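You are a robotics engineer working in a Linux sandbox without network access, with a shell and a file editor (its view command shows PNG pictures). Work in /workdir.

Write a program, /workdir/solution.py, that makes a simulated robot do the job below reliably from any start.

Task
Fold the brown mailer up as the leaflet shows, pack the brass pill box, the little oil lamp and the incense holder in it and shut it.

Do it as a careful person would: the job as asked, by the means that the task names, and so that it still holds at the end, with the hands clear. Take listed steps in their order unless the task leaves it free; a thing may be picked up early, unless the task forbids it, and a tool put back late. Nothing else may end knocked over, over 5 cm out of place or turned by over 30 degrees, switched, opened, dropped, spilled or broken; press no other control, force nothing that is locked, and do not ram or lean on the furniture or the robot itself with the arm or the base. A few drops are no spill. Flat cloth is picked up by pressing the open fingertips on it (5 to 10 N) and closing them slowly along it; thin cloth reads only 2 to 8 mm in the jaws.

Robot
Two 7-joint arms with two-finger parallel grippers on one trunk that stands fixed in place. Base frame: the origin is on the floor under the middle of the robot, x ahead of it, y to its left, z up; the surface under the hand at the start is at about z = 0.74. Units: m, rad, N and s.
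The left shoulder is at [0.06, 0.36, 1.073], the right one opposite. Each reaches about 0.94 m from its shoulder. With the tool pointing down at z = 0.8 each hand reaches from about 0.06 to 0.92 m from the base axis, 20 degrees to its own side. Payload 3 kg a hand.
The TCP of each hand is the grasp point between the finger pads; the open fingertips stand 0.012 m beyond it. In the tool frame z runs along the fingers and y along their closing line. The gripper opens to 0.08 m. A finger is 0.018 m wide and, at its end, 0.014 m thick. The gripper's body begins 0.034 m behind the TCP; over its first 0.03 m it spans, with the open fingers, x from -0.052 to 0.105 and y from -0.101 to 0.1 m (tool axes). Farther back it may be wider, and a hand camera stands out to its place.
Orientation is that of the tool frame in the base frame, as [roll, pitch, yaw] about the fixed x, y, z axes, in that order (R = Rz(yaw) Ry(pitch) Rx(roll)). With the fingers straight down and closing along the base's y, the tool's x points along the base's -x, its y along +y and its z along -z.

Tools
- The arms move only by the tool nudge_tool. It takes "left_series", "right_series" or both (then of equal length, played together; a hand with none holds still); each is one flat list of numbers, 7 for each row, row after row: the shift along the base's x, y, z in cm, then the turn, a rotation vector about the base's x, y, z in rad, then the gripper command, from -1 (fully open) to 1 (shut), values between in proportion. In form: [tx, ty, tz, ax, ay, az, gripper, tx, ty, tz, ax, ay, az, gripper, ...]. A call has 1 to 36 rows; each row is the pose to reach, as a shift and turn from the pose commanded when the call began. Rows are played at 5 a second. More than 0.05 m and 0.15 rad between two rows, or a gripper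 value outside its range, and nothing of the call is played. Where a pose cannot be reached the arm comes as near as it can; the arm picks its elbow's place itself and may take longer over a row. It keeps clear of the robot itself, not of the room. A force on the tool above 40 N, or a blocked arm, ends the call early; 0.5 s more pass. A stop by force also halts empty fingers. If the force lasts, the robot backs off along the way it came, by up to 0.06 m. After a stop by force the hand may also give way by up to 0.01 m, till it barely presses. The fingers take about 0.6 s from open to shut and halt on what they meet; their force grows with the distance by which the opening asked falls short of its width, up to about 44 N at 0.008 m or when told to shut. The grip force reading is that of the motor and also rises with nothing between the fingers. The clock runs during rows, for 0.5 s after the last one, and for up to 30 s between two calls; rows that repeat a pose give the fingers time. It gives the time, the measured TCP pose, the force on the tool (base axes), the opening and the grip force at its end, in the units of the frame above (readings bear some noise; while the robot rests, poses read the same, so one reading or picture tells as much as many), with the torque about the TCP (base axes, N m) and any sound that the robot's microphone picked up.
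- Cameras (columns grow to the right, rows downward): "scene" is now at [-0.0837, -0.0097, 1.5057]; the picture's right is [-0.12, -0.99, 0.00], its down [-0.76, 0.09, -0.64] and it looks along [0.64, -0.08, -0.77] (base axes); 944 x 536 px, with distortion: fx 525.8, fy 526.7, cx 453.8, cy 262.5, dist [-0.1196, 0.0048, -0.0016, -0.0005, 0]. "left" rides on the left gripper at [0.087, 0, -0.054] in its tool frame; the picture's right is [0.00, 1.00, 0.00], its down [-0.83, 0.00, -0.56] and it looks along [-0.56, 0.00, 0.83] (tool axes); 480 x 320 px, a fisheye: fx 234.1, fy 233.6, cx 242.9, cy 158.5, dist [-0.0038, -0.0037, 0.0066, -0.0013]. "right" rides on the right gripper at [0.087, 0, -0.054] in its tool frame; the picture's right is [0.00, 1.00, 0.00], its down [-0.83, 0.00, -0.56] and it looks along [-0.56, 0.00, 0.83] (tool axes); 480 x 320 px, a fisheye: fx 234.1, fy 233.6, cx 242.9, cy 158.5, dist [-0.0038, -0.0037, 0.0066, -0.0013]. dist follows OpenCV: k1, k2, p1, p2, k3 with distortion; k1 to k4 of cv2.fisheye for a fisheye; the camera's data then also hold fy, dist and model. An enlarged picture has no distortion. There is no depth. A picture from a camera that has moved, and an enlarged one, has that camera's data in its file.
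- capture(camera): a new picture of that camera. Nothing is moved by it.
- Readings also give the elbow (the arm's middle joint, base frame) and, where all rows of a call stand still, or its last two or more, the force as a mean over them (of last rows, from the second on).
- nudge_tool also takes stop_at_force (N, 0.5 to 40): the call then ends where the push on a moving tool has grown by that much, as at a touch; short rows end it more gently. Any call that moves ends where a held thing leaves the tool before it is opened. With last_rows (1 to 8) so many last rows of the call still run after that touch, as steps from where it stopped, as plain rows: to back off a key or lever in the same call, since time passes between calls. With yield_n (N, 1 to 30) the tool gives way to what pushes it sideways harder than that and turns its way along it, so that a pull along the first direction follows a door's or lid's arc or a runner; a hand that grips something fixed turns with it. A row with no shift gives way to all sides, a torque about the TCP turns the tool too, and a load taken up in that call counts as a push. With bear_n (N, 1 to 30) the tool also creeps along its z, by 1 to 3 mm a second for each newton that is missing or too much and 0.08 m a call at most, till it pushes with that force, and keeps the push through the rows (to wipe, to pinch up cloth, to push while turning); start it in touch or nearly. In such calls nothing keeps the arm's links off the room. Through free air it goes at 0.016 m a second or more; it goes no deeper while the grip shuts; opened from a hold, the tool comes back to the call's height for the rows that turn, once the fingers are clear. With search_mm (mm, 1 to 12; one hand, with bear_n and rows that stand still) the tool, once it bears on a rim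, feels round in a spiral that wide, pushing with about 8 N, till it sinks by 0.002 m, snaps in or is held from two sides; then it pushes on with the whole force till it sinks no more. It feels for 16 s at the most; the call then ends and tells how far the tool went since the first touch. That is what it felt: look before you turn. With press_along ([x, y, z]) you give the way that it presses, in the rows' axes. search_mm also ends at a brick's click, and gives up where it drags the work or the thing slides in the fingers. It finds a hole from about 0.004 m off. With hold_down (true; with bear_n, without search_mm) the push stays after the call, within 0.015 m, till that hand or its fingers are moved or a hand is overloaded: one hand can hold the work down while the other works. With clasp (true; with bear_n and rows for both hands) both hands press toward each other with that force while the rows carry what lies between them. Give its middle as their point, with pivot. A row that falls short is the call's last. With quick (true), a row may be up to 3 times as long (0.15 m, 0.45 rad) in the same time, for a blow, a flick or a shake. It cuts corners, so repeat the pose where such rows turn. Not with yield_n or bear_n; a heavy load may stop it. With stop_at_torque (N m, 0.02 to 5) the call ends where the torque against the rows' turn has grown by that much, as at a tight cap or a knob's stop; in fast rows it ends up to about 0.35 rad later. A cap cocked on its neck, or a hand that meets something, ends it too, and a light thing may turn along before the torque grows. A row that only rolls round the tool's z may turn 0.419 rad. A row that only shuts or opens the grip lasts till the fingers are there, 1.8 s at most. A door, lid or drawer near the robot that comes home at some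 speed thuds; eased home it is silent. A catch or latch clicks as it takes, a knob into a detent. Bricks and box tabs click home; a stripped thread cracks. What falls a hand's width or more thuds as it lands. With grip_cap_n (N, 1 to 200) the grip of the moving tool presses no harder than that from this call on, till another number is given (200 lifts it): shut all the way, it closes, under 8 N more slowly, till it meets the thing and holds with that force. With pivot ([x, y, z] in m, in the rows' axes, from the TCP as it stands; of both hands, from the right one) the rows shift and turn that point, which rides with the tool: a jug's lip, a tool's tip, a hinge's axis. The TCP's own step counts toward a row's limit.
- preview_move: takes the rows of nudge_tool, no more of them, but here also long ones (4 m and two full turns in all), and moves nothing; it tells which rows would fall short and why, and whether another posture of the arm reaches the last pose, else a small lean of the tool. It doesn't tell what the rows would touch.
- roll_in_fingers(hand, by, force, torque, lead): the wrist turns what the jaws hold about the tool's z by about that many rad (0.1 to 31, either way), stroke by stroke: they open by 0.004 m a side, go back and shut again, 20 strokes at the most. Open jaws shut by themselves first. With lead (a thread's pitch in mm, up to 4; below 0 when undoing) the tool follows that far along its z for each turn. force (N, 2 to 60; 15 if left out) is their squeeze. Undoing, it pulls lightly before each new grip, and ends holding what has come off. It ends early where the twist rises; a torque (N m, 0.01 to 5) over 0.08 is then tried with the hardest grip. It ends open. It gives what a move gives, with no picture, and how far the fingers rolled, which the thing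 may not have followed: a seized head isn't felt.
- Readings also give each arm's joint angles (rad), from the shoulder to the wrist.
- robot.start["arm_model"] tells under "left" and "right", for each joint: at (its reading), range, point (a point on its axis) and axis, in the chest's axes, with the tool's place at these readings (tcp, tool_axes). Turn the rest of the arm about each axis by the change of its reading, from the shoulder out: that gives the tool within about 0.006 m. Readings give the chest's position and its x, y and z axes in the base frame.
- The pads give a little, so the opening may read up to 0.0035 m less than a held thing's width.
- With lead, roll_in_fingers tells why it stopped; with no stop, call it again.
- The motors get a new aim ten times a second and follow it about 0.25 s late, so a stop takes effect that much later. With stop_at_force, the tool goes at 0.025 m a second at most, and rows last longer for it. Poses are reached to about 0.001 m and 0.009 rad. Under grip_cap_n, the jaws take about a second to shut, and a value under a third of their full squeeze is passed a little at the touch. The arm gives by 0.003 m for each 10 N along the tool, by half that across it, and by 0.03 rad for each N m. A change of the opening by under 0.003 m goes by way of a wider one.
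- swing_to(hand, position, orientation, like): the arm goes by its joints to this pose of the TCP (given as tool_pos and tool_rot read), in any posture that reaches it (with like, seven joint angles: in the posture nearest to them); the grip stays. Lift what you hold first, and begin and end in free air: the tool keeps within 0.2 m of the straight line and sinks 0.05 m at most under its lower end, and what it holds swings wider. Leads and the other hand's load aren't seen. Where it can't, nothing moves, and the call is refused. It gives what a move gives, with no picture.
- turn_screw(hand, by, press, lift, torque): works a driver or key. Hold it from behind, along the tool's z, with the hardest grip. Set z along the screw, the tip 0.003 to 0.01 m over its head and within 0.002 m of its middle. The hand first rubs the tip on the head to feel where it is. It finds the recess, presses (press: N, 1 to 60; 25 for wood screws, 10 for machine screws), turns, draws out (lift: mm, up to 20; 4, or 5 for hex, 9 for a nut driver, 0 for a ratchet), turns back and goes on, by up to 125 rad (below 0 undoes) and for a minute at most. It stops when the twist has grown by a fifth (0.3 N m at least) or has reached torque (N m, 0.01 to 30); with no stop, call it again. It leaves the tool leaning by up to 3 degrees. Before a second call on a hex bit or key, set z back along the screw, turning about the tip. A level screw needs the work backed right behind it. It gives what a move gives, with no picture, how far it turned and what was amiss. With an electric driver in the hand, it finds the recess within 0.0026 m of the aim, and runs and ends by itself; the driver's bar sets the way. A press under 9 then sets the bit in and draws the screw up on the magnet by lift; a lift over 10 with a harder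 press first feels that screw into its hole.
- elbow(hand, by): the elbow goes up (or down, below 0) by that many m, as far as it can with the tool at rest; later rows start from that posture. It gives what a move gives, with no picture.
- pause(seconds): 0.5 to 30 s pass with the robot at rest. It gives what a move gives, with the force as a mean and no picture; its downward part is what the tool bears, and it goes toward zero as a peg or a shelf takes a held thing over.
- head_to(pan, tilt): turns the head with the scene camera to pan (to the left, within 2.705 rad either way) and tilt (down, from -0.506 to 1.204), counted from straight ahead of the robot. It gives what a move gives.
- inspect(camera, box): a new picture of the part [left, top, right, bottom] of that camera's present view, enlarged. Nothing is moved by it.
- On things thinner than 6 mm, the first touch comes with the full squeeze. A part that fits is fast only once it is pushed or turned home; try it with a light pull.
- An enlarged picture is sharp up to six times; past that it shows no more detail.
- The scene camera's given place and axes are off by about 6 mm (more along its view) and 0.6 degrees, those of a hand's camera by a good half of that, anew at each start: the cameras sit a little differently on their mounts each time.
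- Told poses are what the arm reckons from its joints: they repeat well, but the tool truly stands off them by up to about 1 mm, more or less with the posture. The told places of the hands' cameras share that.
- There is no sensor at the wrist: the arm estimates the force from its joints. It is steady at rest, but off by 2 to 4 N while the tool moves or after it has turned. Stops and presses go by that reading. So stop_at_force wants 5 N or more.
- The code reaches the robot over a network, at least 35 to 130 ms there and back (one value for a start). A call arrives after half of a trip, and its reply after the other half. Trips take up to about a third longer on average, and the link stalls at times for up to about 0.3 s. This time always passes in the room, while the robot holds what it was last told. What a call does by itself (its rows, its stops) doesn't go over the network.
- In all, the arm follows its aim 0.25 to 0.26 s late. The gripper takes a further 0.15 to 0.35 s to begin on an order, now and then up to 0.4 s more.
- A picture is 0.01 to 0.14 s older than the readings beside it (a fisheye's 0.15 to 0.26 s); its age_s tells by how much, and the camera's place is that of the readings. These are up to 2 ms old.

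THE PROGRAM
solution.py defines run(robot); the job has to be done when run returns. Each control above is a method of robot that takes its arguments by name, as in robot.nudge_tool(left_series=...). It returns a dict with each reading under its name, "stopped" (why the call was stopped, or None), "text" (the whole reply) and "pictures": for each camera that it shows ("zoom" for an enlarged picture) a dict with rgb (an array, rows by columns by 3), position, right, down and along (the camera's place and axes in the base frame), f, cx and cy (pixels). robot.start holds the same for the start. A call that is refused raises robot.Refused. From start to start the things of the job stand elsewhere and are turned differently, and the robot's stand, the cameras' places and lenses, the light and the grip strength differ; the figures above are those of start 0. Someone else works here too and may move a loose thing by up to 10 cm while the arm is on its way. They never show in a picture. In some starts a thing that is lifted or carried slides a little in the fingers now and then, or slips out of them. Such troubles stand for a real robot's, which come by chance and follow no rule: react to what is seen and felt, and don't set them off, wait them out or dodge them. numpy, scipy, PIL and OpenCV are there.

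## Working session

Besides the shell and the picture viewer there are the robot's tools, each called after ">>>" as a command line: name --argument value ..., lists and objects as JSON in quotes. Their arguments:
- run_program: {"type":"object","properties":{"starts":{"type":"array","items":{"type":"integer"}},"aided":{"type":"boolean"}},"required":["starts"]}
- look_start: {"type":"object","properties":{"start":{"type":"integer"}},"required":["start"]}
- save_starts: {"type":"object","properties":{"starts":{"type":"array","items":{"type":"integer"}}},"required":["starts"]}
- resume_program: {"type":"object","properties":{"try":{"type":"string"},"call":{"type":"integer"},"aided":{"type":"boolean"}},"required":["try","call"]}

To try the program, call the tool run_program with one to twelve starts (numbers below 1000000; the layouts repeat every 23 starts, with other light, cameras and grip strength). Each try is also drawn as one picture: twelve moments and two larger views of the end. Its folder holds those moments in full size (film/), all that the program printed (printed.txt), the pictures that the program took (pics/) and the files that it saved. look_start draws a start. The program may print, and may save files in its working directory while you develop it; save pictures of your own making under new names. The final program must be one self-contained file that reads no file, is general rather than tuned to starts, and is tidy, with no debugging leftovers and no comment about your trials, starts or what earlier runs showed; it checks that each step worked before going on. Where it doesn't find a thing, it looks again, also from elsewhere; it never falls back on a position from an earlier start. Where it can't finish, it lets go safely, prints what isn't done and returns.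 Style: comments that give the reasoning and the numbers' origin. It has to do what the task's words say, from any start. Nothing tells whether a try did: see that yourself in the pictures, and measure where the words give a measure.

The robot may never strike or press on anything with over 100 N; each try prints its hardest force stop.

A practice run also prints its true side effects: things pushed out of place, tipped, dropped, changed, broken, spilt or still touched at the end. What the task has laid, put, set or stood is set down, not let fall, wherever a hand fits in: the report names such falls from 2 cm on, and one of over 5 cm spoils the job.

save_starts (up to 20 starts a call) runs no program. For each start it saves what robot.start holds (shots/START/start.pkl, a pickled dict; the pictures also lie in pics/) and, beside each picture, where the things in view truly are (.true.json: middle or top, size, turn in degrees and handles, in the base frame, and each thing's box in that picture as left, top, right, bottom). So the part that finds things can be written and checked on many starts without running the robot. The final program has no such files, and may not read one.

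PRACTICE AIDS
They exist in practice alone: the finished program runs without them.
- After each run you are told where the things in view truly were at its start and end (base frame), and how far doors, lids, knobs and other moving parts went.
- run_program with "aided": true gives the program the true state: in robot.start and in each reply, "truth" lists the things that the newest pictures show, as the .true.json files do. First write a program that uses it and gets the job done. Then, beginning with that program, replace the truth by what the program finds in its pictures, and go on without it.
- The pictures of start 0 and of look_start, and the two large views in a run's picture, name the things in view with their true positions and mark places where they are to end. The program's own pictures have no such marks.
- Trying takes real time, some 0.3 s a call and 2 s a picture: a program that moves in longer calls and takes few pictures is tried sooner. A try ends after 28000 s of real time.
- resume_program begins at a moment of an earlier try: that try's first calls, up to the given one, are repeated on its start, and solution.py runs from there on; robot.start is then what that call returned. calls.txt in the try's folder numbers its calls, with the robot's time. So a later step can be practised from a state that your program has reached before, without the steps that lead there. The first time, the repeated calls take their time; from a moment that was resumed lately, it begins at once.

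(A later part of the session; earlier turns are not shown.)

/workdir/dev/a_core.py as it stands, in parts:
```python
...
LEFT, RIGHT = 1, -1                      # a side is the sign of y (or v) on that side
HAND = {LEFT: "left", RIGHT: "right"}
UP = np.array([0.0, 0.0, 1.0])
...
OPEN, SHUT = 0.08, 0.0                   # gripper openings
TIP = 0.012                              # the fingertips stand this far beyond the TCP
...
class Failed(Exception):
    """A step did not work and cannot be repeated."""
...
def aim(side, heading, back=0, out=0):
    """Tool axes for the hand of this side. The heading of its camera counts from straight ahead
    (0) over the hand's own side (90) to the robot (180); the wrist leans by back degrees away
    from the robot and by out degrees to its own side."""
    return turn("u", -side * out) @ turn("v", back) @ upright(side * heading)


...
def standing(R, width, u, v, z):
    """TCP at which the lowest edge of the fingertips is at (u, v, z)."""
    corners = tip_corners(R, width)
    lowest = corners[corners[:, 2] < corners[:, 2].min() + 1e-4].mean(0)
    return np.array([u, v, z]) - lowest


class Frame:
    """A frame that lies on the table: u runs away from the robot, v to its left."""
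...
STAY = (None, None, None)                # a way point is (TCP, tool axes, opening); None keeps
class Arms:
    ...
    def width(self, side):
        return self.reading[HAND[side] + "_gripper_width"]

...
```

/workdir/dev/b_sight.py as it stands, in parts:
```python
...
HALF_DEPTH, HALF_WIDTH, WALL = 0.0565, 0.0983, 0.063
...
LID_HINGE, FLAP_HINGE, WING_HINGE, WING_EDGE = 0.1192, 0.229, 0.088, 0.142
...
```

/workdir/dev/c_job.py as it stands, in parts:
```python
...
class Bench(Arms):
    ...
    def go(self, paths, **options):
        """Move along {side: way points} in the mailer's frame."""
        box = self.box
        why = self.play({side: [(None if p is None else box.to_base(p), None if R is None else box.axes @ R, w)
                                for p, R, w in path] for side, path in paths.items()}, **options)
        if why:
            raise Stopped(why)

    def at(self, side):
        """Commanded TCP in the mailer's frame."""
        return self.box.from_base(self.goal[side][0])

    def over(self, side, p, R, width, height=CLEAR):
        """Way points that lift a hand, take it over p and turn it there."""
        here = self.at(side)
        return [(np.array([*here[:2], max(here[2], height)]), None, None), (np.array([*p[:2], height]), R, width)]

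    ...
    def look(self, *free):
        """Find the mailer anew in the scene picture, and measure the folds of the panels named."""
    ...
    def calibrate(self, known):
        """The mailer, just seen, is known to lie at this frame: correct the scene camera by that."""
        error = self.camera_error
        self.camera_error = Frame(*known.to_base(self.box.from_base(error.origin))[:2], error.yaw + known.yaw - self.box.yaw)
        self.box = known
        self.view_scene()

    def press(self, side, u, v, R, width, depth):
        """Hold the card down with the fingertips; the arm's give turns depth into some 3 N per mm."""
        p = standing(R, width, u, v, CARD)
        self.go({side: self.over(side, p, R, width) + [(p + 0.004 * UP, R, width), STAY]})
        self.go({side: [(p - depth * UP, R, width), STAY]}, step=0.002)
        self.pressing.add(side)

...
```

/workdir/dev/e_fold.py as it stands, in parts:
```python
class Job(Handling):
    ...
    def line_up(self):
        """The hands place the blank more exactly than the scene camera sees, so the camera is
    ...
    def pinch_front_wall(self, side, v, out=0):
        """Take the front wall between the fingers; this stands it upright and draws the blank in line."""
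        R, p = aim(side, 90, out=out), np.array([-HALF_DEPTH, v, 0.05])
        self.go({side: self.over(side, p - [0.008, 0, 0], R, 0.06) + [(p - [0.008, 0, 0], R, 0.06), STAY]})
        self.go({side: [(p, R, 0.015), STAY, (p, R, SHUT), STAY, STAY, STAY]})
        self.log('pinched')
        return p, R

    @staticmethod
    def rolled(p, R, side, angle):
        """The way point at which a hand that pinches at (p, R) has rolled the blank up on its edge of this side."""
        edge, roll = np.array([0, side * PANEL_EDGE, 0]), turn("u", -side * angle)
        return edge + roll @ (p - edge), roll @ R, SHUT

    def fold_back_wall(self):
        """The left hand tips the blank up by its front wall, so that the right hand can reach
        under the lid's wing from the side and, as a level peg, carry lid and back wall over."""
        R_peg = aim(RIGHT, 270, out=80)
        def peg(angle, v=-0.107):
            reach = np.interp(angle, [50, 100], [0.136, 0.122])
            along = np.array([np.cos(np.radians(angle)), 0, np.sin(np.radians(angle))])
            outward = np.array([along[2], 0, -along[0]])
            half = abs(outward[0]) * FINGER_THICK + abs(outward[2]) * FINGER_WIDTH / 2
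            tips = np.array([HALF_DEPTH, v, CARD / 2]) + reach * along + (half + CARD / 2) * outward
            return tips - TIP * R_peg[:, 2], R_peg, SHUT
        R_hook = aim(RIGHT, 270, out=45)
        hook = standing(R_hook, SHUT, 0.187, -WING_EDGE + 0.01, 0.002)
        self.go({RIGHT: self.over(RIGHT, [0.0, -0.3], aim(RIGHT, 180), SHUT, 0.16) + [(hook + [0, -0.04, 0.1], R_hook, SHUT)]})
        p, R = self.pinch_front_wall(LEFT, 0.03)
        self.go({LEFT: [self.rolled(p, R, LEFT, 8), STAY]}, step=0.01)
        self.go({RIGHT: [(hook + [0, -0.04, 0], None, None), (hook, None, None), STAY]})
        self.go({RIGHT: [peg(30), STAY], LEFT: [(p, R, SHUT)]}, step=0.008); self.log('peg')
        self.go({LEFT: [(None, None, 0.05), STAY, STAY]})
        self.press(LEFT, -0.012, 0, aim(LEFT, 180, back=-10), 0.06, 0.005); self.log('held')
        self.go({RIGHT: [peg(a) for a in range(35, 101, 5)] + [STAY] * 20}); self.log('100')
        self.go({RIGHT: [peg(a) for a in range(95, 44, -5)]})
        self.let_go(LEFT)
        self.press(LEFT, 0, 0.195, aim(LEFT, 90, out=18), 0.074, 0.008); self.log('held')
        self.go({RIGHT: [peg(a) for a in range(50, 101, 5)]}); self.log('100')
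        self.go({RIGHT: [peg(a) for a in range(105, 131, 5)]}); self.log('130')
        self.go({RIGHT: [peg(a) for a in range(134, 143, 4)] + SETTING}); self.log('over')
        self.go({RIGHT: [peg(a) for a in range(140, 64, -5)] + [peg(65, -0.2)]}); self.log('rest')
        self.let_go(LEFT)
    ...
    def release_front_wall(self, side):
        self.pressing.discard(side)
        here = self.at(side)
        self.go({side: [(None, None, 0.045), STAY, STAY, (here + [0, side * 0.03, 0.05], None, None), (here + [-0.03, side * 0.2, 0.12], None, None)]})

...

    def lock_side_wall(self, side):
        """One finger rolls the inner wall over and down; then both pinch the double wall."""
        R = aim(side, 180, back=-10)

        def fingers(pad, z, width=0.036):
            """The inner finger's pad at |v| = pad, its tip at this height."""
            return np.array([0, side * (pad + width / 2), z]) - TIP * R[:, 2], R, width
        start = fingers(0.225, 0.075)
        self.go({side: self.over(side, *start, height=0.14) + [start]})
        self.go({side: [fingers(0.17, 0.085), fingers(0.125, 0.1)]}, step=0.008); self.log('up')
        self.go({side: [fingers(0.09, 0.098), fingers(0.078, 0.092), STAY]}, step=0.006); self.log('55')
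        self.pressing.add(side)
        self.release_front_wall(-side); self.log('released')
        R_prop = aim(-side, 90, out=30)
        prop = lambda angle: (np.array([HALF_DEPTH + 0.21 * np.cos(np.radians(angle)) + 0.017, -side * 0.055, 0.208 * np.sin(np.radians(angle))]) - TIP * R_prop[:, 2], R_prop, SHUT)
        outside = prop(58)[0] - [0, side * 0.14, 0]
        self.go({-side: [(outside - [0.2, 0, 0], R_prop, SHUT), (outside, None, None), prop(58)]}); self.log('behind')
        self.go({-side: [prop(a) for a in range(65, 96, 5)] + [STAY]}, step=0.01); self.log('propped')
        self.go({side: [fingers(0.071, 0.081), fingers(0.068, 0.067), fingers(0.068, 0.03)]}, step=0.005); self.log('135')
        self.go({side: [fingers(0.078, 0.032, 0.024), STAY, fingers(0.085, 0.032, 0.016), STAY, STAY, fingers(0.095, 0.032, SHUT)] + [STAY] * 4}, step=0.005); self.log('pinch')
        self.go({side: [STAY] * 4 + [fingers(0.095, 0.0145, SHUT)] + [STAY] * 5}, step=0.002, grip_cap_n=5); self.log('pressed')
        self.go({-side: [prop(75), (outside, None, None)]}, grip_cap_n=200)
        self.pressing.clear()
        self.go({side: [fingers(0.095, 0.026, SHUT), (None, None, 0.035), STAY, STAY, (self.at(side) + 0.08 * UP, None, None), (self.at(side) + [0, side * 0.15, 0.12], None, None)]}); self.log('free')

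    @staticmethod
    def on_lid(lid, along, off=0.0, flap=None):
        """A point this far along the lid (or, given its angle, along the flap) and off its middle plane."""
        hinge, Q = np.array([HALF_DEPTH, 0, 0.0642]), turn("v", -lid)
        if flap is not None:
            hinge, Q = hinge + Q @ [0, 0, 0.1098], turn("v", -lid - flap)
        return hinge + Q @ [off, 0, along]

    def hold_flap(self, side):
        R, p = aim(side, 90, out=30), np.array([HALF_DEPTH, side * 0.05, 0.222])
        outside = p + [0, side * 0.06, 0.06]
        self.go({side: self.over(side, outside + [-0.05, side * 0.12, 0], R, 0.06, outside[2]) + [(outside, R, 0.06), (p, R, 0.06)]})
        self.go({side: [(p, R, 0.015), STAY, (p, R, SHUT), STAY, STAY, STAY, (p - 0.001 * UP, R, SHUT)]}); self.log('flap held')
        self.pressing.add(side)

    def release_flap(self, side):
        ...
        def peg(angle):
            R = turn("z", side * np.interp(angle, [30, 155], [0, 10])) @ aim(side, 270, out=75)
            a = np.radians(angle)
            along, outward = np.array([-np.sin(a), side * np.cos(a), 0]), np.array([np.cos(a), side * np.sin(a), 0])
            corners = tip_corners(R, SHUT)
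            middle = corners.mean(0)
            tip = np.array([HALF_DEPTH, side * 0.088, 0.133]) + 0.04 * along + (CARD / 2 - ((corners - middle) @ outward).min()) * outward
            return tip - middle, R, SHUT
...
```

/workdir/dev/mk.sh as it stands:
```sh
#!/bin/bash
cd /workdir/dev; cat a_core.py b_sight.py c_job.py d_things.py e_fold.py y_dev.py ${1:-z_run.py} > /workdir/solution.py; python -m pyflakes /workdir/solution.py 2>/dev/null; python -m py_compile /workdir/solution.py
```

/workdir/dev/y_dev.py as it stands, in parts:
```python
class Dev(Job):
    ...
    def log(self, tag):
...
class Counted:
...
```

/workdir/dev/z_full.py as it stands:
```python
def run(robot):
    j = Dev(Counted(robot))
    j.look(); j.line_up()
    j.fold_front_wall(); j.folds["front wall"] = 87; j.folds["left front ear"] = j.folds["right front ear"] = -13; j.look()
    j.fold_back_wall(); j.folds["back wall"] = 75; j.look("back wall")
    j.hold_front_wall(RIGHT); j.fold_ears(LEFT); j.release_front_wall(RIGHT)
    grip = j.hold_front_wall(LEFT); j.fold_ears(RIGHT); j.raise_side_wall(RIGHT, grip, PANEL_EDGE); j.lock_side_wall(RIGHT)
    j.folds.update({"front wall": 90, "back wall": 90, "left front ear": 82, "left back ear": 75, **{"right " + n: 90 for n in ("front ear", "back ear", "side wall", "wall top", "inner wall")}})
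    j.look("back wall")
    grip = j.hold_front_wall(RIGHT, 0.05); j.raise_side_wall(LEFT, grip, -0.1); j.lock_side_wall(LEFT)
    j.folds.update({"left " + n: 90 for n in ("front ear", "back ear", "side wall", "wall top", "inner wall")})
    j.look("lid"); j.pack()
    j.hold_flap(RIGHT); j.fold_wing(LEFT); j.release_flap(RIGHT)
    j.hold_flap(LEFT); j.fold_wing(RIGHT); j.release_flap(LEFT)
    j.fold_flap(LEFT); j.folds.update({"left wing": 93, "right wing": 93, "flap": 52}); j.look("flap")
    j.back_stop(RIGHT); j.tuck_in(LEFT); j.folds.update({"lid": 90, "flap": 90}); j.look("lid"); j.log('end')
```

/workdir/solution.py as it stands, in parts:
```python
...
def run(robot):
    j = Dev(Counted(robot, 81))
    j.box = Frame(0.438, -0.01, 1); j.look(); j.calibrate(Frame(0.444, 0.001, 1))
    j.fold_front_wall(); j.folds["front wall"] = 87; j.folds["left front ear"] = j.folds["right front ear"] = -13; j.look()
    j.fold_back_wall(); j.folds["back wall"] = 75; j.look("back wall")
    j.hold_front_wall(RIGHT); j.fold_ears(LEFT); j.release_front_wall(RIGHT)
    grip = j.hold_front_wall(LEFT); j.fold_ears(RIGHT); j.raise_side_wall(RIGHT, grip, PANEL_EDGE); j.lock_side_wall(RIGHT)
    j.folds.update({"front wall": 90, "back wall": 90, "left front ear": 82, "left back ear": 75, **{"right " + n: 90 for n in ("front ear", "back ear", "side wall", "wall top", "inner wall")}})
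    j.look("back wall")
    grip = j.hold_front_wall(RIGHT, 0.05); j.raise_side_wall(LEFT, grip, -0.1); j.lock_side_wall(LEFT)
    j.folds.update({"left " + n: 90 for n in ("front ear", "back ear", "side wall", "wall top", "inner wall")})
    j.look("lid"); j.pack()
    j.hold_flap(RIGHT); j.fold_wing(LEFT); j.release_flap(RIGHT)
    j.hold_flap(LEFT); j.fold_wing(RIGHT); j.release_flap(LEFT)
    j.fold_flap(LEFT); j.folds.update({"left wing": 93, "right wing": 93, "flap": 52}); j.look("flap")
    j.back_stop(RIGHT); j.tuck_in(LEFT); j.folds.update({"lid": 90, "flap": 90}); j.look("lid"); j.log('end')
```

View /workdir/runs/049_start17/film.png

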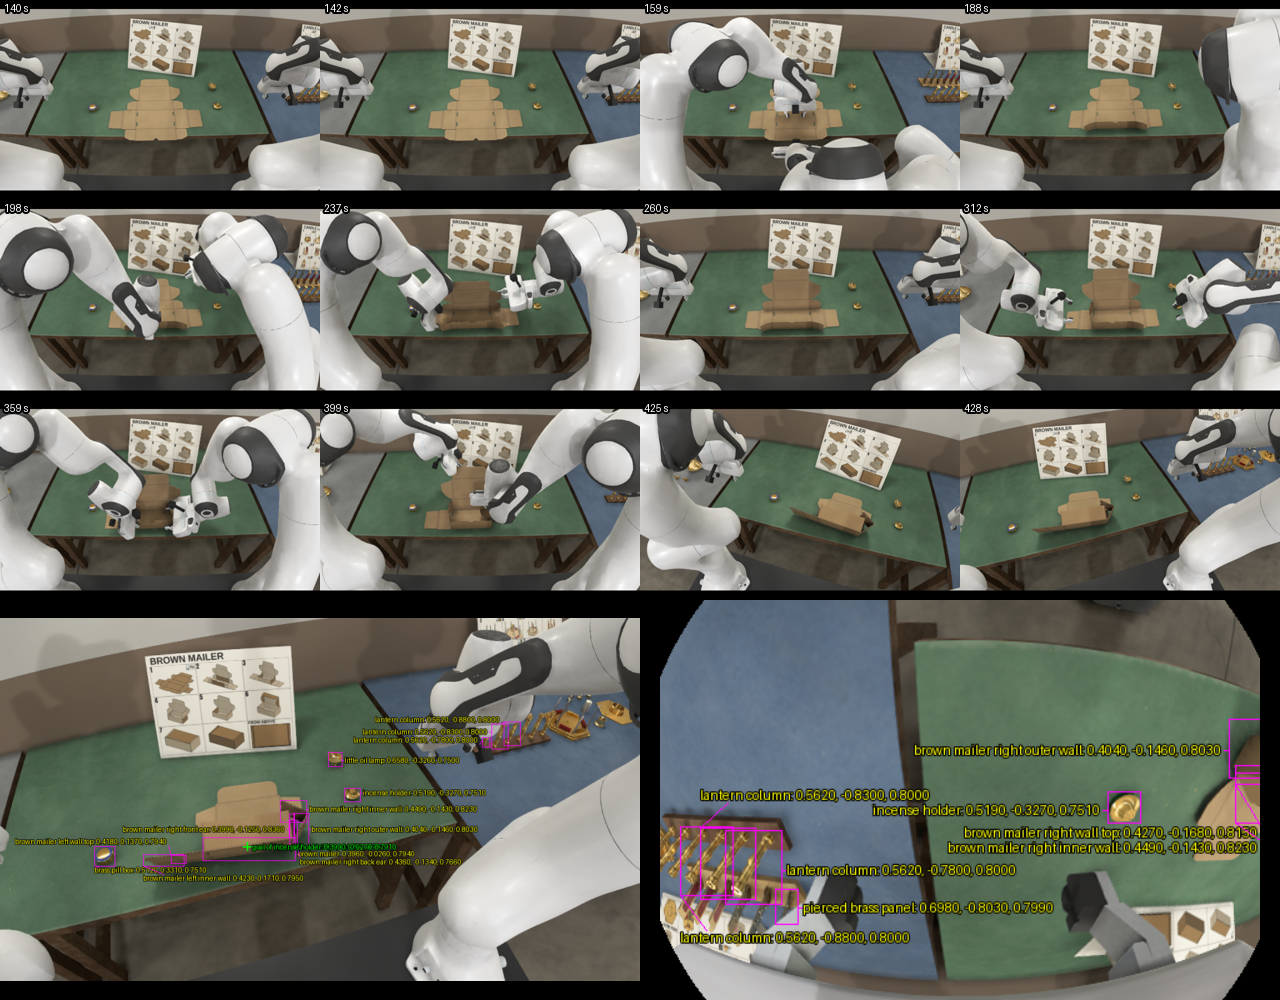

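```bash
cd /workdir/dev
cat > z_t.py <<'EOF'


def run(robot):
    j = self = Dev(Counted(robot, 159)); j.box = Frame(0.446, 0.018, 1.3); side = RIGHT
    j.goal[LEFT] = (*j.goal[LEFT][:2], SHUT); j.goal[RIGHT] = (*j.goal[RIGHT][:2], 0.036); j.pressing = {LEFT, RIGHT}
    def fingers(pad, z, width=0.036, lean=0):
        R = aim(side, 180, back=-10, out=-lean)
        return np.array([0, side * pad, z]) + side * width / 2 * R[:, 1] * np.sign(R[1, 1]) - TIP * R[:, 2], R, width
    self.go({side: [fingers(0.068, 0.028, 0.038, 12), STAY]}, step=0.005); self.log('lean')
    self.go({side: [fingers(0.078, 0.028, 0.027, 12), STAY]}, step=0.005); self.log('27')
    self.go({side: [fingers(0.085, 0.029, 0.019, 12), STAY, STAY]}, step=0.005); self.log('19')
    self.go({side: [fingers(0.0975, 0.031, SHUT, 12)] + [STAY] * 4}, step=0.005); self.log('shut')
    self.go({side: [fingers(0.095, 0.031, SHUT, 0)] + [STAY] * 2}, step=0.005); self.log('upright')
    self.go({side: [STAY] * 4 + [fingers(0.095, 0.0145, SHUT)] + [STAY] * 5}, step=0.002, grip_cap_n=5); self.log('pressed')
EOF
./mk.sh z_t.py
```

```text
(no output)
```

>>> resume_program --try "049_start17" --call 159 --aided true

```text
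start 17: the program ran to its end; ended at 420 s after 6 calls; force stops 0; side effects: mailer right side is still touched; mailer right inner is still touched; mailer flap is still touched; mailer right roll is still touched; picture: runs/050_start17/film.png
truly, at the start (base frame, m): brown mailer middle [0.445, 0.047, 0.741], turned -77.0 degrees; brass pill box middle [0.493, 0.33, 0.751], turned -109.0 degrees; brown mailer inside top [0.448, 0.048, 0.743], turned -77.0 degrees; little oil lamp middle [0.636, -0.243, 0.75], turned 165.0 degrees; incense holder middle [0.405, -0.184, 0.751], turned 43.0 degrees; brown mailer right inner wall middle [0.49, -0.147, 0.741], turned to 0.0 degrees (shut 90.0, open 0.0); brown mailer right wall top middle [0.482, -0.113, 0.741], turned to 0.0 degrees (shut 90.0, open 0.0); brown mailer right outer wall middle [0.474, -0.079, 0.741], turned to -0.0 degrees (shut 90.0, open 0.0); brown mailer left back ear middle [0.501, 0.184, 0.741], turned to 0.0 degrees (shut 90.0, open 0.0); brown mailer left wall top middle [0.407, 0.208, 0.741], turned to 0.0 degrees (shut 90.0, open 0.0); brown mailer left outer wall middle [0.415, 0.174, 0.741], turned to -0.0 degrees (shut 90.0, open 0.0); brown mailer right back ear middle [0.556, -0.05, 0.741], turned to 0.0 degrees (shut 90.0, open 0.0); brown mailer left inner wall middle [0.399, 0.241, 0.741], turned to 0.0 degrees (shut 90.0, open 0.0); brown mailer right front ear middle [0.388, -0.09, 0.741], turned to -0.0 degrees (shut 90.0, open 0.0); brown mailer left lid wing middle [0.589, 0.194, 0.741], turned to 0.0 degrees (shut 90.0, open 0.0); brown mailer back wall middle [0.53, 0.067, 0.741], turned to -0.0 degrees (shut 90.0, open 0.0)
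truly, at the end (base frame, m): brown mailer middle [0.448, 0.019, 0.741], turned -88.0 degrees; brass pill box middle [0.512, 0.331, 0.751], turned -109.0 degrees; brown mailer inside top [0.452, 0.019, 0.743], turned -88.0 degrees; little oil lamp middle [0.658, -0.326, 0.75], turned 104.0 degrees; incense holder middle [0.519, -0.327, 0.751], turned 43.0 degrees; brown mailer right inner wall middle [0.451, -0.073, 0.776], turned to 108.6 degrees (shut 90.0, open 0.0); brown mailer right outer wall middle [0.451, -0.079, 0.773], turned to 89.9 degrees (shut 90.0, open 0.0); brown mailer right wall top middle [0.451, -0.076, 0.806], turned to 71.2 degrees (shut 90.0, open 0.0); brown mailer right back ear middle [0.482, -0.075, 0.771], turned to 89.5 degrees (shut 90.0, open 0.0); brown mailer tuck flap middle [0.485, 0.021, 0.941], turned to 1.8 degrees (shut 90.0, open 0.0); brown mailer right front ear middle [0.368, -0.082, 0.77], turned to -82.1 degrees (shut 90.0, open 0.0); brown mailer right lid wing middle [0.498, -0.089, 0.859], turned to 3.9 degrees (shut 90.0, open 0.0); brown mailer front wall middle [0.389, 0.017, 0.773], turned to 86.4 degrees (shut 90.0, open 0.0); brown mailer left lid wing middle [0.491, 0.131, 0.859], turned to 1.1 degrees (shut 90.0, open 0.0); brown mailer back wall middle [0.503, 0.021, 0.773], turned to 91.3 degrees (shut 90.0, open 0.0); brown mailer lid middle [0.496, 0.021, 0.859], turned to 5.6 degrees (shut 90.0, open 0.0)
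truly, parts that move: brown mailer right inner wall turns from 90 (shut) to 0 (open) degrees: 0 at the start, 0 to 110.5 on the way, 108.6 at the end; brown mailer right wall top turns from 90 (shut) to 0 (open) degrees: 0 at the start, -0.1 to 99.5 on the way, 71.2 at the end; brown mailer right outer wall turns from 90 (shut) to 0 (open) degrees: -0 at the start, -0.3 to 91.2 on the way, 89.9 at the end; brown mailer left back ear turns from 90 (shut) to 0 (open) degrees: 0 at the start, -1.4 to 1 on the way, -1 at the end; brown mailer left wall top turns from 90 (shut) to 0 (open) degrees: 0 at the start, -0.7 to 1.2 on the way, 1.2 at the end; brown mailer left outer wall turns from 90 (shut) to 0 (open) degrees: -0 at the start, -0 to 2.3 on the way, 0.6 at the end; brown mailer right back ear turns from 90 (shut) to 0 (open) degrees: 0 at the start, -1.4 to 104.1 on the way, 89.5 at the end; brown mailer left inner wall turns from 90 (shut) to 0 (open) degrees: 0 at the start, 0 to 1.1 on the way, 1 at the end
lean | l F0,0,-1 w0 r F0,-2,0 w39 | box -5,-2 y6  bw=91 fw=86 lid=2 rbe=90 rfe=-82 riw=48 rlw=4 row=90 rwt=100 #160
27 | l F0,0,-2 w0 r F2,-2,2 w28 | box -5,-1 y6  riw=60 #161
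19 | l F0,0,-1 w0 r F2,-2,3 w25 | box -5,-2 y5  riw=74 rwt=89 #162
shut | l F0,0,-1 w0 r F2,-3,4 w19 | box -4,-3 y4  riw=98 rwt=73 #163
upright | l F-1,0,-1 w0 r F1,-3,4 w9 | box 2,1 y1  lid=6 riw=110 rwt=70 tf=2 #164
pressed | l F-1,0,-2 w0 r F-2,-8,29 w10 | box 2,1 y1  riw=109 rwt=71 #165
```

```bash
cd /workdir/dev
cat >> z_t.py <<'EOF'
    for i in range(2):
        self.go({side: [STAY] * 6}, grip_cap_n=200); self.log('hard')
        self.go({side: [STAY] * 6}, grip_cap_n=5); self.log('light')
EOF
./mk.sh z_t.py
```

```text
(no output)
```

>>> resume_program --try "049_start17" --call 159 --aided true

```text
start 17: the program ran to its end; ended at 427 s after 10 calls; force stops 0; side effects: mailer right side is still touched; mailer right inner is still touched; mailer flap is still touched; mailer right roll is still touched; picture: runs/051_start17/film.png
truly, at the start (base frame, m): brown mailer middle [0.445, 0.047, 0.741], turned -77.0 degrees; brass pill box middle [0.493, 0.33, 0.751], turned -109.0 degrees; brown mailer inside top [0.448, 0.048, 0.743], turned -77.0 degrees; little oil lamp middle [0.636, -0.243, 0.75], turned 165.0 degrees; incense holder middle [0.405, -0.184, 0.751], turned 43.0 degrees; brown mailer right inner wall middle [0.49, -0.147, 0.741], turned to 0.0 degrees (shut 90.0, open 0.0); brown mailer right wall top middle [0.482, -0.113, 0.741], turned to 0.0 degrees (shut 90.0, open 0.0); brown mailer right outer wall middle [0.474, -0.079, 0.741], turned to -0.0 degrees (shut 90.0, open 0.0); brown mailer left back ear middle [0.501, 0.184, 0.741], turned to 0.0 degrees (shut 90.0, open 0.0); brown mailer left wall top middle [0.407, 0.208, 0.741], turned to 0.0 degrees (shut 90.0, open 0.0); brown mailer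 left outer wall middle [0.415, 0.174, 0.741], turned to -0.0 degrees (shut 90.0, open 0.0); brown mailer right back ear middle [0.556, -0.05, 0.741], turned to 0.0 degrees (shut 90.0, open 0.0); brown mailer left inner wall middle [0.399, 0.241, 0.741], turned to 0.0 degrees (shut 90.0, open 0.0); brown mailer right front ear middle [0.388, -0.09, 0.741], turned to -0.0 degrees (shut 90.0, open 0.0); brown mailer left lid wing middle [0.589, 0.194, 0.741], turned to 0.0 degrees (shut 90.0, open 0.0); brown mailer back wall middle [0.53, 0.067, 0.741], turned to -0.0 degrees (shut 90.0, open 0.0)
truly, at the end (base frame, m): brown mailer middle [0.448, 0.019, 0.741], turned -88.0 degrees; brass pill box middle [0.512, 0.331, 0.751], turned -109.0 degrees; brown mailer inside top [0.452, 0.02, 0.743], turned -88.0 degrees; little oil lamp middle [0.658, -0.326, 0.75], turned 104.0 degrees; incense holder middle [0.519, -0.327, 0.751], turned 43.0 degrees; brown mailer right inner wall middle [0.451, -0.072, 0.773], turned to 89.7 degrees (shut 90.0, open 0.0); brown mailer right outer wall middle [0.452, -0.079, 0.773], turned to 89.7 degrees (shut 90.0, open 0.0); brown mailer right wall top middle [0.451, -0.076, 0.804], turned to 90.8 degrees (shut 90.0, open 0.0); brown mailer tuck flap middle [0.485, 0.021, 0.941], turned to 1.8 degrees (shut 90.0, open 0.0); brown mailer right front ear middle [0.368, -0.082, 0.77], turned to -82.1 degrees (shut 90.0, open 0.0); brown mailer right lid wing middle [0.499, -0.089, 0.859], turned to 3.8 degrees (shut 90.0, open 0.0); brown mailer front wall middle [0.39, 0.017, 0.773], turned to 86.4 degrees (shut 90.0, open 0.0); brown mailer left lid wing middle [0.492, 0.131, 0.859], turned to 1.0 degrees (shut 90.0, open 0.0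); brown mailer back wall middle [0.504, 0.021, 0.773], turned to 91.2 degrees (shut 90.0, open 0.0); brown mailer lid middle [0.496, 0.021, 0.859], turned to 6.0 degrees (shut 90.0, open 0.0); brown mailer left back ear middle [0.5, 0.141, 0.772], turned to -1.0 degrees (shut 90.0, open 0.0)
truly, parts that move: brown mailer right inner wall turns from 90 (shut) to 0 (open) degrees: 0 at the start, 0 to 111.4 on the way, 89.7 at the end; brown mailer right wall top turns from 90 (shut) to 0 (open) degrees: 0 at the start, 0 to 99.4 on the way, 90.8 at the end; brown mailer right outer wall turns from 90 (shut) to 0 (open) degrees: -0 at the start, -0 to 90.4 on the way, 89.7 at the end; brown mailer left back ear turns from 90 (shut) to 0 (open) degrees: 0 at the start, -1 to 0 on the way, -1 at the end; brown mailer left wall top turns from 90 (shut) to 0 (open) degrees: 0 at the start, 0 to 0 on the way, 0 at the end; brown mailer left outer wall turns from 90 (shut) to 0 (open) degrees: -0 at the start, -0 to -0 on the way, -0 at the end; brown mailer right back ear turns from 90 (shut) to 0 (open) degrees: 0 at the start, 0 to 0 on the way, 0 at the end; brown mailer left inner wall turns from 90 (shut) to 0 (open) degrees: 0 at the start, 0 to 0 on the way, 0 at the end
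lean | l F0,0,-1 w0 r F0,-2,0 w39 | box -5,-2 y5  bw=91 fw=86 lfe=63 lid=2 rfe=-82 riw=48 rlw=4 row=90 rwt=99 #160
27 | l F0,-1,-1 w0 r F2,-3,3 w28 | box -5,-1 y6  riw=60 #161
19 | l F0,-1,-1 w0 r F2,-4,3 w25 | box -5,-2 y5  riw=73 rwt=90 #162
shut | l F0,0,-1 w0 r F2,-4,4 w18 | box -4,-3 y4  riw=100 rwt=72 #163
upright | l F-1,0,-1 w0 r F2,-3,2 w9 | box 3,1 y1  lid=6 riw=111 rwt=69 tf=2 #164
pressed | l F-1,0,-1 w0 r F0,-5,24 w10 | box 2,1 y1  riw=90 rwt=90 heard: click, click #165
hard | l F-1,0,-1 w0 r F0,-7,25 w9 | box 2,1 y1  #166
light | l F-1,0,-1 w0 r F0,-8,25 w10 | box 2,1 y1  #167
hard | l F0,0,-1 w0 r F0,-7,25 w9 | box 2,1 y1  #168
light | l F-1,0,-1 w0 r F1,-6,24 w10 | box 2,1 y1  #169
```

```bash
cd /workdir/dev; python - <<'EOF'
s=open('e_fold.py').read()
a=s.index("        self.go({RIGHT: [peg(30), STAY], LEFT: [(p, R, SHUT)]}")
b=s.index("        self.go({RIGHT: [peg(a) for a in range(35, 101, 5)]")
s=s[:a]+'''        self.go({RIGHT: [(hook + [0, 0.004, 0.006], None, None), STAY], LEFT: [(p, R, SHUT)]}, step=0.005); self.log('hooked')
        self.go({LEFT: [(None, None, 0.05), STAY, STAY]}); self.log('open')
        self.press(LEFT, -0.012, 0, aim(LEFT, 180, back=-10), 0.06, 0.005); self.log('held')
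        self.go({RIGHT: [peg(30)]}, step=0.008); self.log('peg')
'''+s[b:]
s=s.replace("hook = standing(R_hook, SHUT, 0.187, -WING_EDGE + 0.01, 0.002)","hook = standing(R_hook, SHUT, 0.187, -WING_EDGE + 0.01, 0.003)")
a=s.index("    def lock_side_wall(self, side):")
b=s.index("    @staticmethod\n    def on_lid(")
s=s[:a]+'''    def lock_side_wall(self, side):
        """One finger rolls the inner wall over and down; then both pinch the double wall."""
        def fingers(pad, z, width=0.036, lean=0):
            """The inner finger's pad at |v| = pad, its tip at this height; the wrist leans inward."""
            R = aim(side, 180, back=-10, out=-lean)
            return np.array([0, side * pad, z]) + side * width / 2 * R[:, 1] - TIP * R[:, 2], R, width

        def prop(angle):
            """The other hand behind the flap, with the back wall at this angle."""
            R, a = aim(-side, 90, out=30), np.radians(angle)
            return np.array([HALF_DEPTH + 0.21 * np.cos(a) + 0.017, -side * 0.055, 0.208 * np.sin(a)]) - TIP * R[:, 2], R, SHUT

        def clicks(path, grip):
            self.go({side: path + [STAY] * 5}, step=0.002, grip_cap_n=grip); self.log('grip %d' % grip)
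            return self.reading["text"].count("click")
        start = fingers(0.225, 0.075)
        self.go({side: self.over(side, *start, height=0.14) + [start]})
        self.go({side: [fingers(0.17, 0.085), fingers(0.125, 0.1)]}, step=0.008)
        self.go({side: [fingers(0.09, 0.098), fingers(0.078, 0.092), STAY]}, step=0.006); self.log('55')
        self.pressing.add(side)
        # A back wall that leans lifts its ear into the way of the wall top, so the other hand props it.
        self.release_front_wall(-side)
        p, R, _ = prop(58)
        outside = p - [0, side * 0.14, 0]
        self.go({-side: [(outside - [0.2, 0, 0], R, SHUT), (outside, None, None), prop(58)]})
        self.go({-side: [prop(a) for a in range(65, 96, 5)] + [STAY]}, step=0.01); self.log('propped')
        self.go({side: [fingers(0.071, 0.081), fingers(0.068, 0.067), fingers(0.068, 0.03)]}, step=0.005); self.log('135')
        heard = 0
        for lean in (12, 15, 12, 15):
            # The tabs scrape over the floor and lift the inner wall by 2.4 mm. Pads that close level
            # would hold it down by friction, so they close along its rising path.
            self.go({side: [fingers(0.07, 0.028, 0.036, lean), STAY, fingers(0.085, 0.029, 0.019, lean), STAY, STAY,
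                            fingers(0.0975, 0.031, SHUT, lean)] + [STAY] * 4 + [fingers(0.095, 0.031, SHUT), STAY, STAY]},
                    step=0.005, grip_cap_n=200); self.log('pinch')
            heard += self.reading["text"].count("click")
            if self.width(side) > 0.012:                # three layers of card are 9 mm
                continue
            # With a light grip the fingers slide down, till the hand's body presses the tabs into their slots.
            heard += clicks([STAY] * 4 + [fingers(0.095, 0.015, SHUT)], 7)
            for _ in range(2):
                if heard < 2:
                    heard += clicks([STAY], 200) + clicks([STAY], 5)
            if heard:
                break
            self.go({side: [fingers(0.095, 0.026, SHUT)]}, step=0.003)
        else:
            raise Failed("the tabs of the %s inner wall did not click" % HAND[side])
        clicks([fingers(0.095, 0.013, SHUT)], 5)
        self.go({side: [fingers(0.095, 0.026, SHUT)]}, step=0.005)
        self.go({side: [(None, None, 0.035), STAY, STAY], -side: [prop(85), prop(75), (outside, None, None)]}, grip_cap_n=200)
        self.pressing.clear()
        self.go({side: [(self.at(side) + 0.08 * UP, None, None), (self.at(side) + [0, side * 0.15, 0.12], None, None)]}); self.log('free')

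'''+s[b:]
open('e_fold.py','w').write(s)
s=open('z_full.py').read()
open('z_t.py','w').write(s.replace("Counted(robot)","Counted(robot, 81)").replace("j.look(); j.line_up()","j.box = Frame(0.438, -0.01, 1); j.look(); j.calibrate(Frame(0.444, 0.001, 1))"))
exec(open('a_core.py').read()); print(aim(1,180)[:,1], aim(-1,180)[:,1])
EOF
./mk.sh z_t.py
```

```text
[1.2246468e-16 1.0000000e+00 0.0000000e+00] [-1.2246468e-16  1.0000000e+00  0.0000000e+00]
```

>>> resume_program --try "046_start17" --call 81 --aided true

```text
start 17: the program crashed; ended at 733 s after 230 calls; force stops 9, the hardest at 59 N; side effects: none; picture: runs/052_start17/film.png
truly, at the start (base frame, m): brown mailer middle [0.445, 0.047, 0.741], turned -77.0 degrees; brass pill box middle [0.493, 0.33, 0.751], turned -109.0 degrees; brown mailer inside top [0.448, 0.048, 0.743], turned -77.0 degrees; little oil lamp middle [0.636, -0.243, 0.75], turned 165.0 degrees; incense holder middle [0.405, -0.184, 0.751], turned 43.0 degrees; brown mailer right inner wall middle [0.49, -0.147, 0.741], turned to 0.0 degrees (shut 90.0, open 0.0); brown mailer right wall top middle [0.482, -0.113, 0.741], turned to 0.0 degrees (shut 90.0, open 0.0); brown mailer right outer wall middle [0.474, -0.079, 0.741], turned to -0.0 degrees (shut 90.0, open 0.0); brown mailer left back ear middle [0.501, 0.184, 0.741], turned to 0.0 degrees (shut 90.0, open 0.0); brown mailer left wall top middle [0.407, 0.208, 0.741], turned to 0.0 degrees (shut 90.0, open 0.0); brown mailer left outer wall middle [0.415, 0.174, 0.741], turned to -0.0 degrees (shut 90.0, open 0.0); brown mailer right back ear middle [0.556, -0.05, 0.741], turned to 0.0 degrees (shut 90.0, open 0.0); brown mailer left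 inner wall middle [0.399, 0.241, 0.741], turned to 0.0 degrees (shut 90.0, open 0.0); brown mailer right front ear middle [0.388, -0.09, 0.741], turned to -0.0 degrees (shut 90.0, open 0.0); brown mailer left lid wing middle [0.589, 0.194, 0.741], turned to 0.0 degrees (shut 90.0, open 0.0); brown mailer back wall middle [0.53, 0.067, 0.741], turned to -0.0 degrees (shut 90.0, open 0.0)
truly, at the end (base frame, m): brown mailer middle [0.432, 0.028, 0.741], turned -89.0 degrees; brass pill box middle [0.512, 0.331, 0.751], turned -109.0 degrees; brown mailer inside top [0.436, 0.028, 0.743], turned -89.0 degrees; little oil lamp middle [0.449, -0.007, 0.753], turned 91.0 degrees; incense holder middle [0.414, 0.03, 0.754], turned 39.0 degrees; lantern column middle [0.562, -0.78, 0.8], turned -90.0 degrees; lantern column middle [0.562, -0.83, 0.8], turned -90.0 degrees; lantern column middle [0.562, -0.88, 0.8], turned -90.0 degrees; brown mailer left wall top middle [0.43, 0.123, 0.805], turned to 89.9 degrees (shut 90.0, open 0.0); pierced brass panel middle [0.698, -0.803, 0.799], turned -30.0 degrees; brown mailer left outer wall middle [0.43, 0.127, 0.773], turned to 89.5 degrees (shut 90.0, open 0.0); brown mailer left back ear middle [0.516, 0.15, 0.742], turned to 0.8 degrees (shut 90.0, open 0.0); brown mailer left front ear middle [0.399, 0.123, 0.772], turned to 89.5 degrees (shut 90.0, open 0.0); brown mailer left inner wall middle [0.43, 0.12, 0.774], turned to 89.4 degrees (shut 90.0, open 0.0)
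truly, parts that move: brown mailer right inner wall turns from 90 (shut) to 0 (open) degrees: 0 at the start, 0 to 106.3 on the way, 88.8 at the end; brown mailer right wall top turns from 90 (shut) to 0 (open) degrees: 0 at the start, 0 to 100.1 on the way, 90.6 at the end; brown mailer right outer wall turns from 90 (shut) to 0 (open) degrees: -0 at the start, -0 to 90.4 on the way, 89.5 at the end; brown mailer left back ear turns from 90 (shut) to 0 (open) degrees: 0 at the start, 0 to 1.2 on the way, 0.8 at the end; brown mailer left wall top turns from 90 (shut) to 0 (open) degrees: 0 at the start, -0.7 to 99.8 on the way, 89.9 at the end; brown mailer left outer wall turns from 90 (shut) to 0 (open) degrees: -0 at the start, -0 to 90.4 on the way, 89.5 at the end; brown mailer right back ear turns from 90 (shut) to 0 (open) degrees: 0 at the start, 0 to 6.2 on the way, 1.1 at the end; brown mailer left inner wall turns from 90 (shut) to 0 (open) degrees: 0 at the start, 0 to 110 on the way, 89.4 at the end
]
trying again: stopped in row 9 (right hand): the force on the tool passed its limit at 47 N (the readings are from after the stop); the commanded pose is now the measured one
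seen 0.444,0.019,3.9 share 0.81 err 0.3,1.3,-0.1 #257
exam oil lamp True [0.536, -0.096] cam [-8.3, -0.9] err [73.7, -81.5]
trying again: stopped in row 8 (right hand): the force on the tool passed its limit at 59 N (the readings are from after the stop); the commanded pose is now the measured one
seen 0.443,0.021,3.7 share 0.81 err 0.7,1.0,-0.3 #266
exam oil lamp True [0.534, -0.094] cam [-9.0, -0.7] err [74.0, -81.3]
trying again: stopped in row 9 (right hand): the force on the tool passed its limit at 58 N (the readings are from after the stop); the commanded pose is now the measured one
seen 0.441,0.022,3.1 share 0.81 err 0.5,0.4,0.1 #275
exam oil lamp True [0.532, -0.094] cam [-9.8, -0.1] err [74.2, -82.0]
trying again: stopped in row 9 (right hand): the force on the tool passed its limit at 52 N (the readings are from after the stop); the commanded pose is now the measured one
seen 0.438,0.024,2.7 share 0.80 err 0.3,1.1,-0.3 #284
exam oil lamp True [0.528, -0.093] cam [-10.0, -0.9] err [73.5, -81.8]
trying again: stopped in row 8 (right hand): the force on the tool passed its limit at 54 N (the readings are from after the stop); the commanded pose is now the measured one
seen 0.436,0.027,2.3 share 0.78 err 0.7,0.8,0.3 #293
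exam oil lamp True [0.526, -0.09] cam [-10.1, -1.1] err [72.7, -82.4]
trying again: stopped in row 8 (right hand): the force on the tool passed its limit at 58 N (the readings are from after the stop); the commanded pose is now the measured one
seen 0.434,0.030,1.3 share 0.81 err 1.7,0.6,0.3 #302
exam oil lamp True [0.52, -0.09] cam [-10.0, -1.0] err [71.1, -84.4]
trying again: stopped in row 8 (right hand): the force on the tool passed its limit at 44 N (the readings are from after the stop); the commanded pose is now the measured one
seen 0.433,0.029,1.2 share 0.77 err 0.6,1.0,0.2 #311
Traceback (most recent call last):
  File "solution.py", line 1030, in run
    j.look("lid"); j.pack()
                   ~~~~~~^^
  File "solution.py", line 635, in pack
    raise Failed("not all things are packed")
<run_path>.Failed: not all things are packed
```

```bash
cd /workdir; grep -v -E "^(fe|be|pinched)" runs/052*/printed.txt | head -40
```

```text
seen 0.438,-0.008,1.1 share 0.81 err -7.0,-9.5,0.1 #83
over | l F1,-1,9 w60 r F-6,-5,18 w60 | box 4,0 y0  fw=147 lfe=-28 rfe=-28 #91
rest | l F0,-1,9 w60 r F1,-2,-1 w60 | box 4,0 y0  fw=87 lfe=-13 rfe=-13 #92
seen 0.447,0.001,1.0 share 0.99 err -1.0,-0.4,0.0 #95
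hooked | l F-1,1,1 w3 r F2,-5,1 w0 | box 0,2 y2 t9 fw=99 rlw=4 #101
open | l F-1,0,0 w50 r F2,-4,1 w0 | box -1,9 y2 t5 fw=87 low=2 #102
held | l F-1,6,12 w60 r F1,-5,-1 w0 | box -2,11 y3  bw=6 lid=2 rlw=11 #104
peg | l F-1,6,12 w60 r F2,-6,1 w0 | box -2,11 y3  bw=0 lid=-0 rlw=18 #105
100 | l F-1,4,11 w60 r F5,-4,1 w0 | box -2,11 y3  #106
held | l F-6,1,24 w74 r F2,-8,-1 w0 | box -3,11 y3  low=-0 #110
100 | l F-6,0,23 w74 r F2,-5,1 w0 | box -3,11 y3  #111
130 | l F-6,0,23 w74 r F2,-5,2 w0 | box -3,11 y3  #112
over | l F-6,0,23 w74 r F3,-6,1 w0 | box -3,11 y3  #114
rest | l F-6,1,22 w74 r F2,-5,1 w0 | box -2,11 y3  #115
seen 0.444,0.012,4.8 share 0.94 err 0.1,-0.1,0.8 back wall=-0 #118
rolled | l F-3,0,-3 w3 r F1,-5,2 w0 | box -1,2 y0 t6 fw=88 #148
hooked | l F-2,1,-1 w3 r F4,-6,1 w0 | box 1,1 y0  fw=90 riw=7 row=14 rwt=8 #150
60 | l F-2,1,0 w3 r F5,-4,-2 w0 | box -1,1 y-1  rfe=87 row=54 #151
95 | l F-2,0,-1 w3 r F2,-7,1 w0 | box 0,1 y0  rfe=90 row=90 #152
rest | l F-2,-1,-2 w3 r F0,-6,1 w0 | box 0,1 y0  rfe=86 riw=1 row=48 rwt=1 #153
55 | l F-1,2,0 w3 r F1,-7,1 w35 | box 0,3 y0  rfe=90 riw=19 row=90 rwt=36 #156
propped | l F1,-1,-1 w0 r F0,-3,4 w36 | box 1,8 y0  riw=17 #159
135 | l F0,-1,-1 w0 r F3,-3,3 w37 | box 0,-3 y2  fw=88 riw=41 rwt=100 #160
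pinch | l F-1,-1,-1 w0 r F2,-1,3 w9 | box 3,2 y0  riw=106 rwt=74 #161
grip 7 | l F-2,-1,-1 w0 r F-1,-3,21 w10 | box 2,3 y0  riw=96 rwt=84 heard: click, click #162
grip 5 | l F-2,-1,-1 w0 r F-1,-4,25 w10 | box 3,3 y0  riw=90 rwt=90 #163
free | l F-1,0,-2 w0 r F2,-2,-1 w35 | box 2,2 y0  #166
seen 0.446,0.013,5.1 share 0.82 err 0.1,-0.6,0.1 back wall=-0 #168
rolled | l F-1,3,2 w0 r F1,-1,0 w3 | box 0,0 y0 t7 fw=90 rbe=6 #172
hooked | l F-1,5,-1 w0 r F1,-3,2 w3 | box 1,1 y0  liw=8 low=13 lwt=9 #174
60 | l F-1,5,-1 w0 r F3,-1,2 w3 | box 1,1 y0  lfe=87 low=55 #175
95 | l F-2,6,1 w0 r F1,-2,4 w3 | box 1,1 y0  lfe=90 low=90 #176
rest | l F0,2,0 w0 r F1,-2,3 w3 | box 1,1 y0  lfe=86 liw=1 low=48 lwt=1 rbe=1 #177
55 | l F1,6,2 w35 r F0,-3,4 w3 | box 1,0 y0  lfe=90 liw=20 low=90 lwt=37 #180
propped | l F0,0,3 w36 r F-1,-1,-1 w0 | box 1,-2 y0  liw=18 #183
135 | l F0,2,5 w37 r F0,-1,-2 w0 | box 0,5 y-2  liw=42 lwt=100 #184
pinch | l F0,1,5 w9 r F0,0,0 w0 | box 3,-1 y0  liw=110 lwt=70 #185
grip 7 | l F-1,1,25 w10 r F-1,0,0 w0 | box 3,-2 y0  liw=90 lwt=91 heard: click, click #186
grip 5 | l F-2,3,30 w10 r F0,0,0 w0 | box 3,-2 y0  #187
free | l F0,1,0 w35 r F1,0,-2 w0 | box 3,0 y0  #190
```

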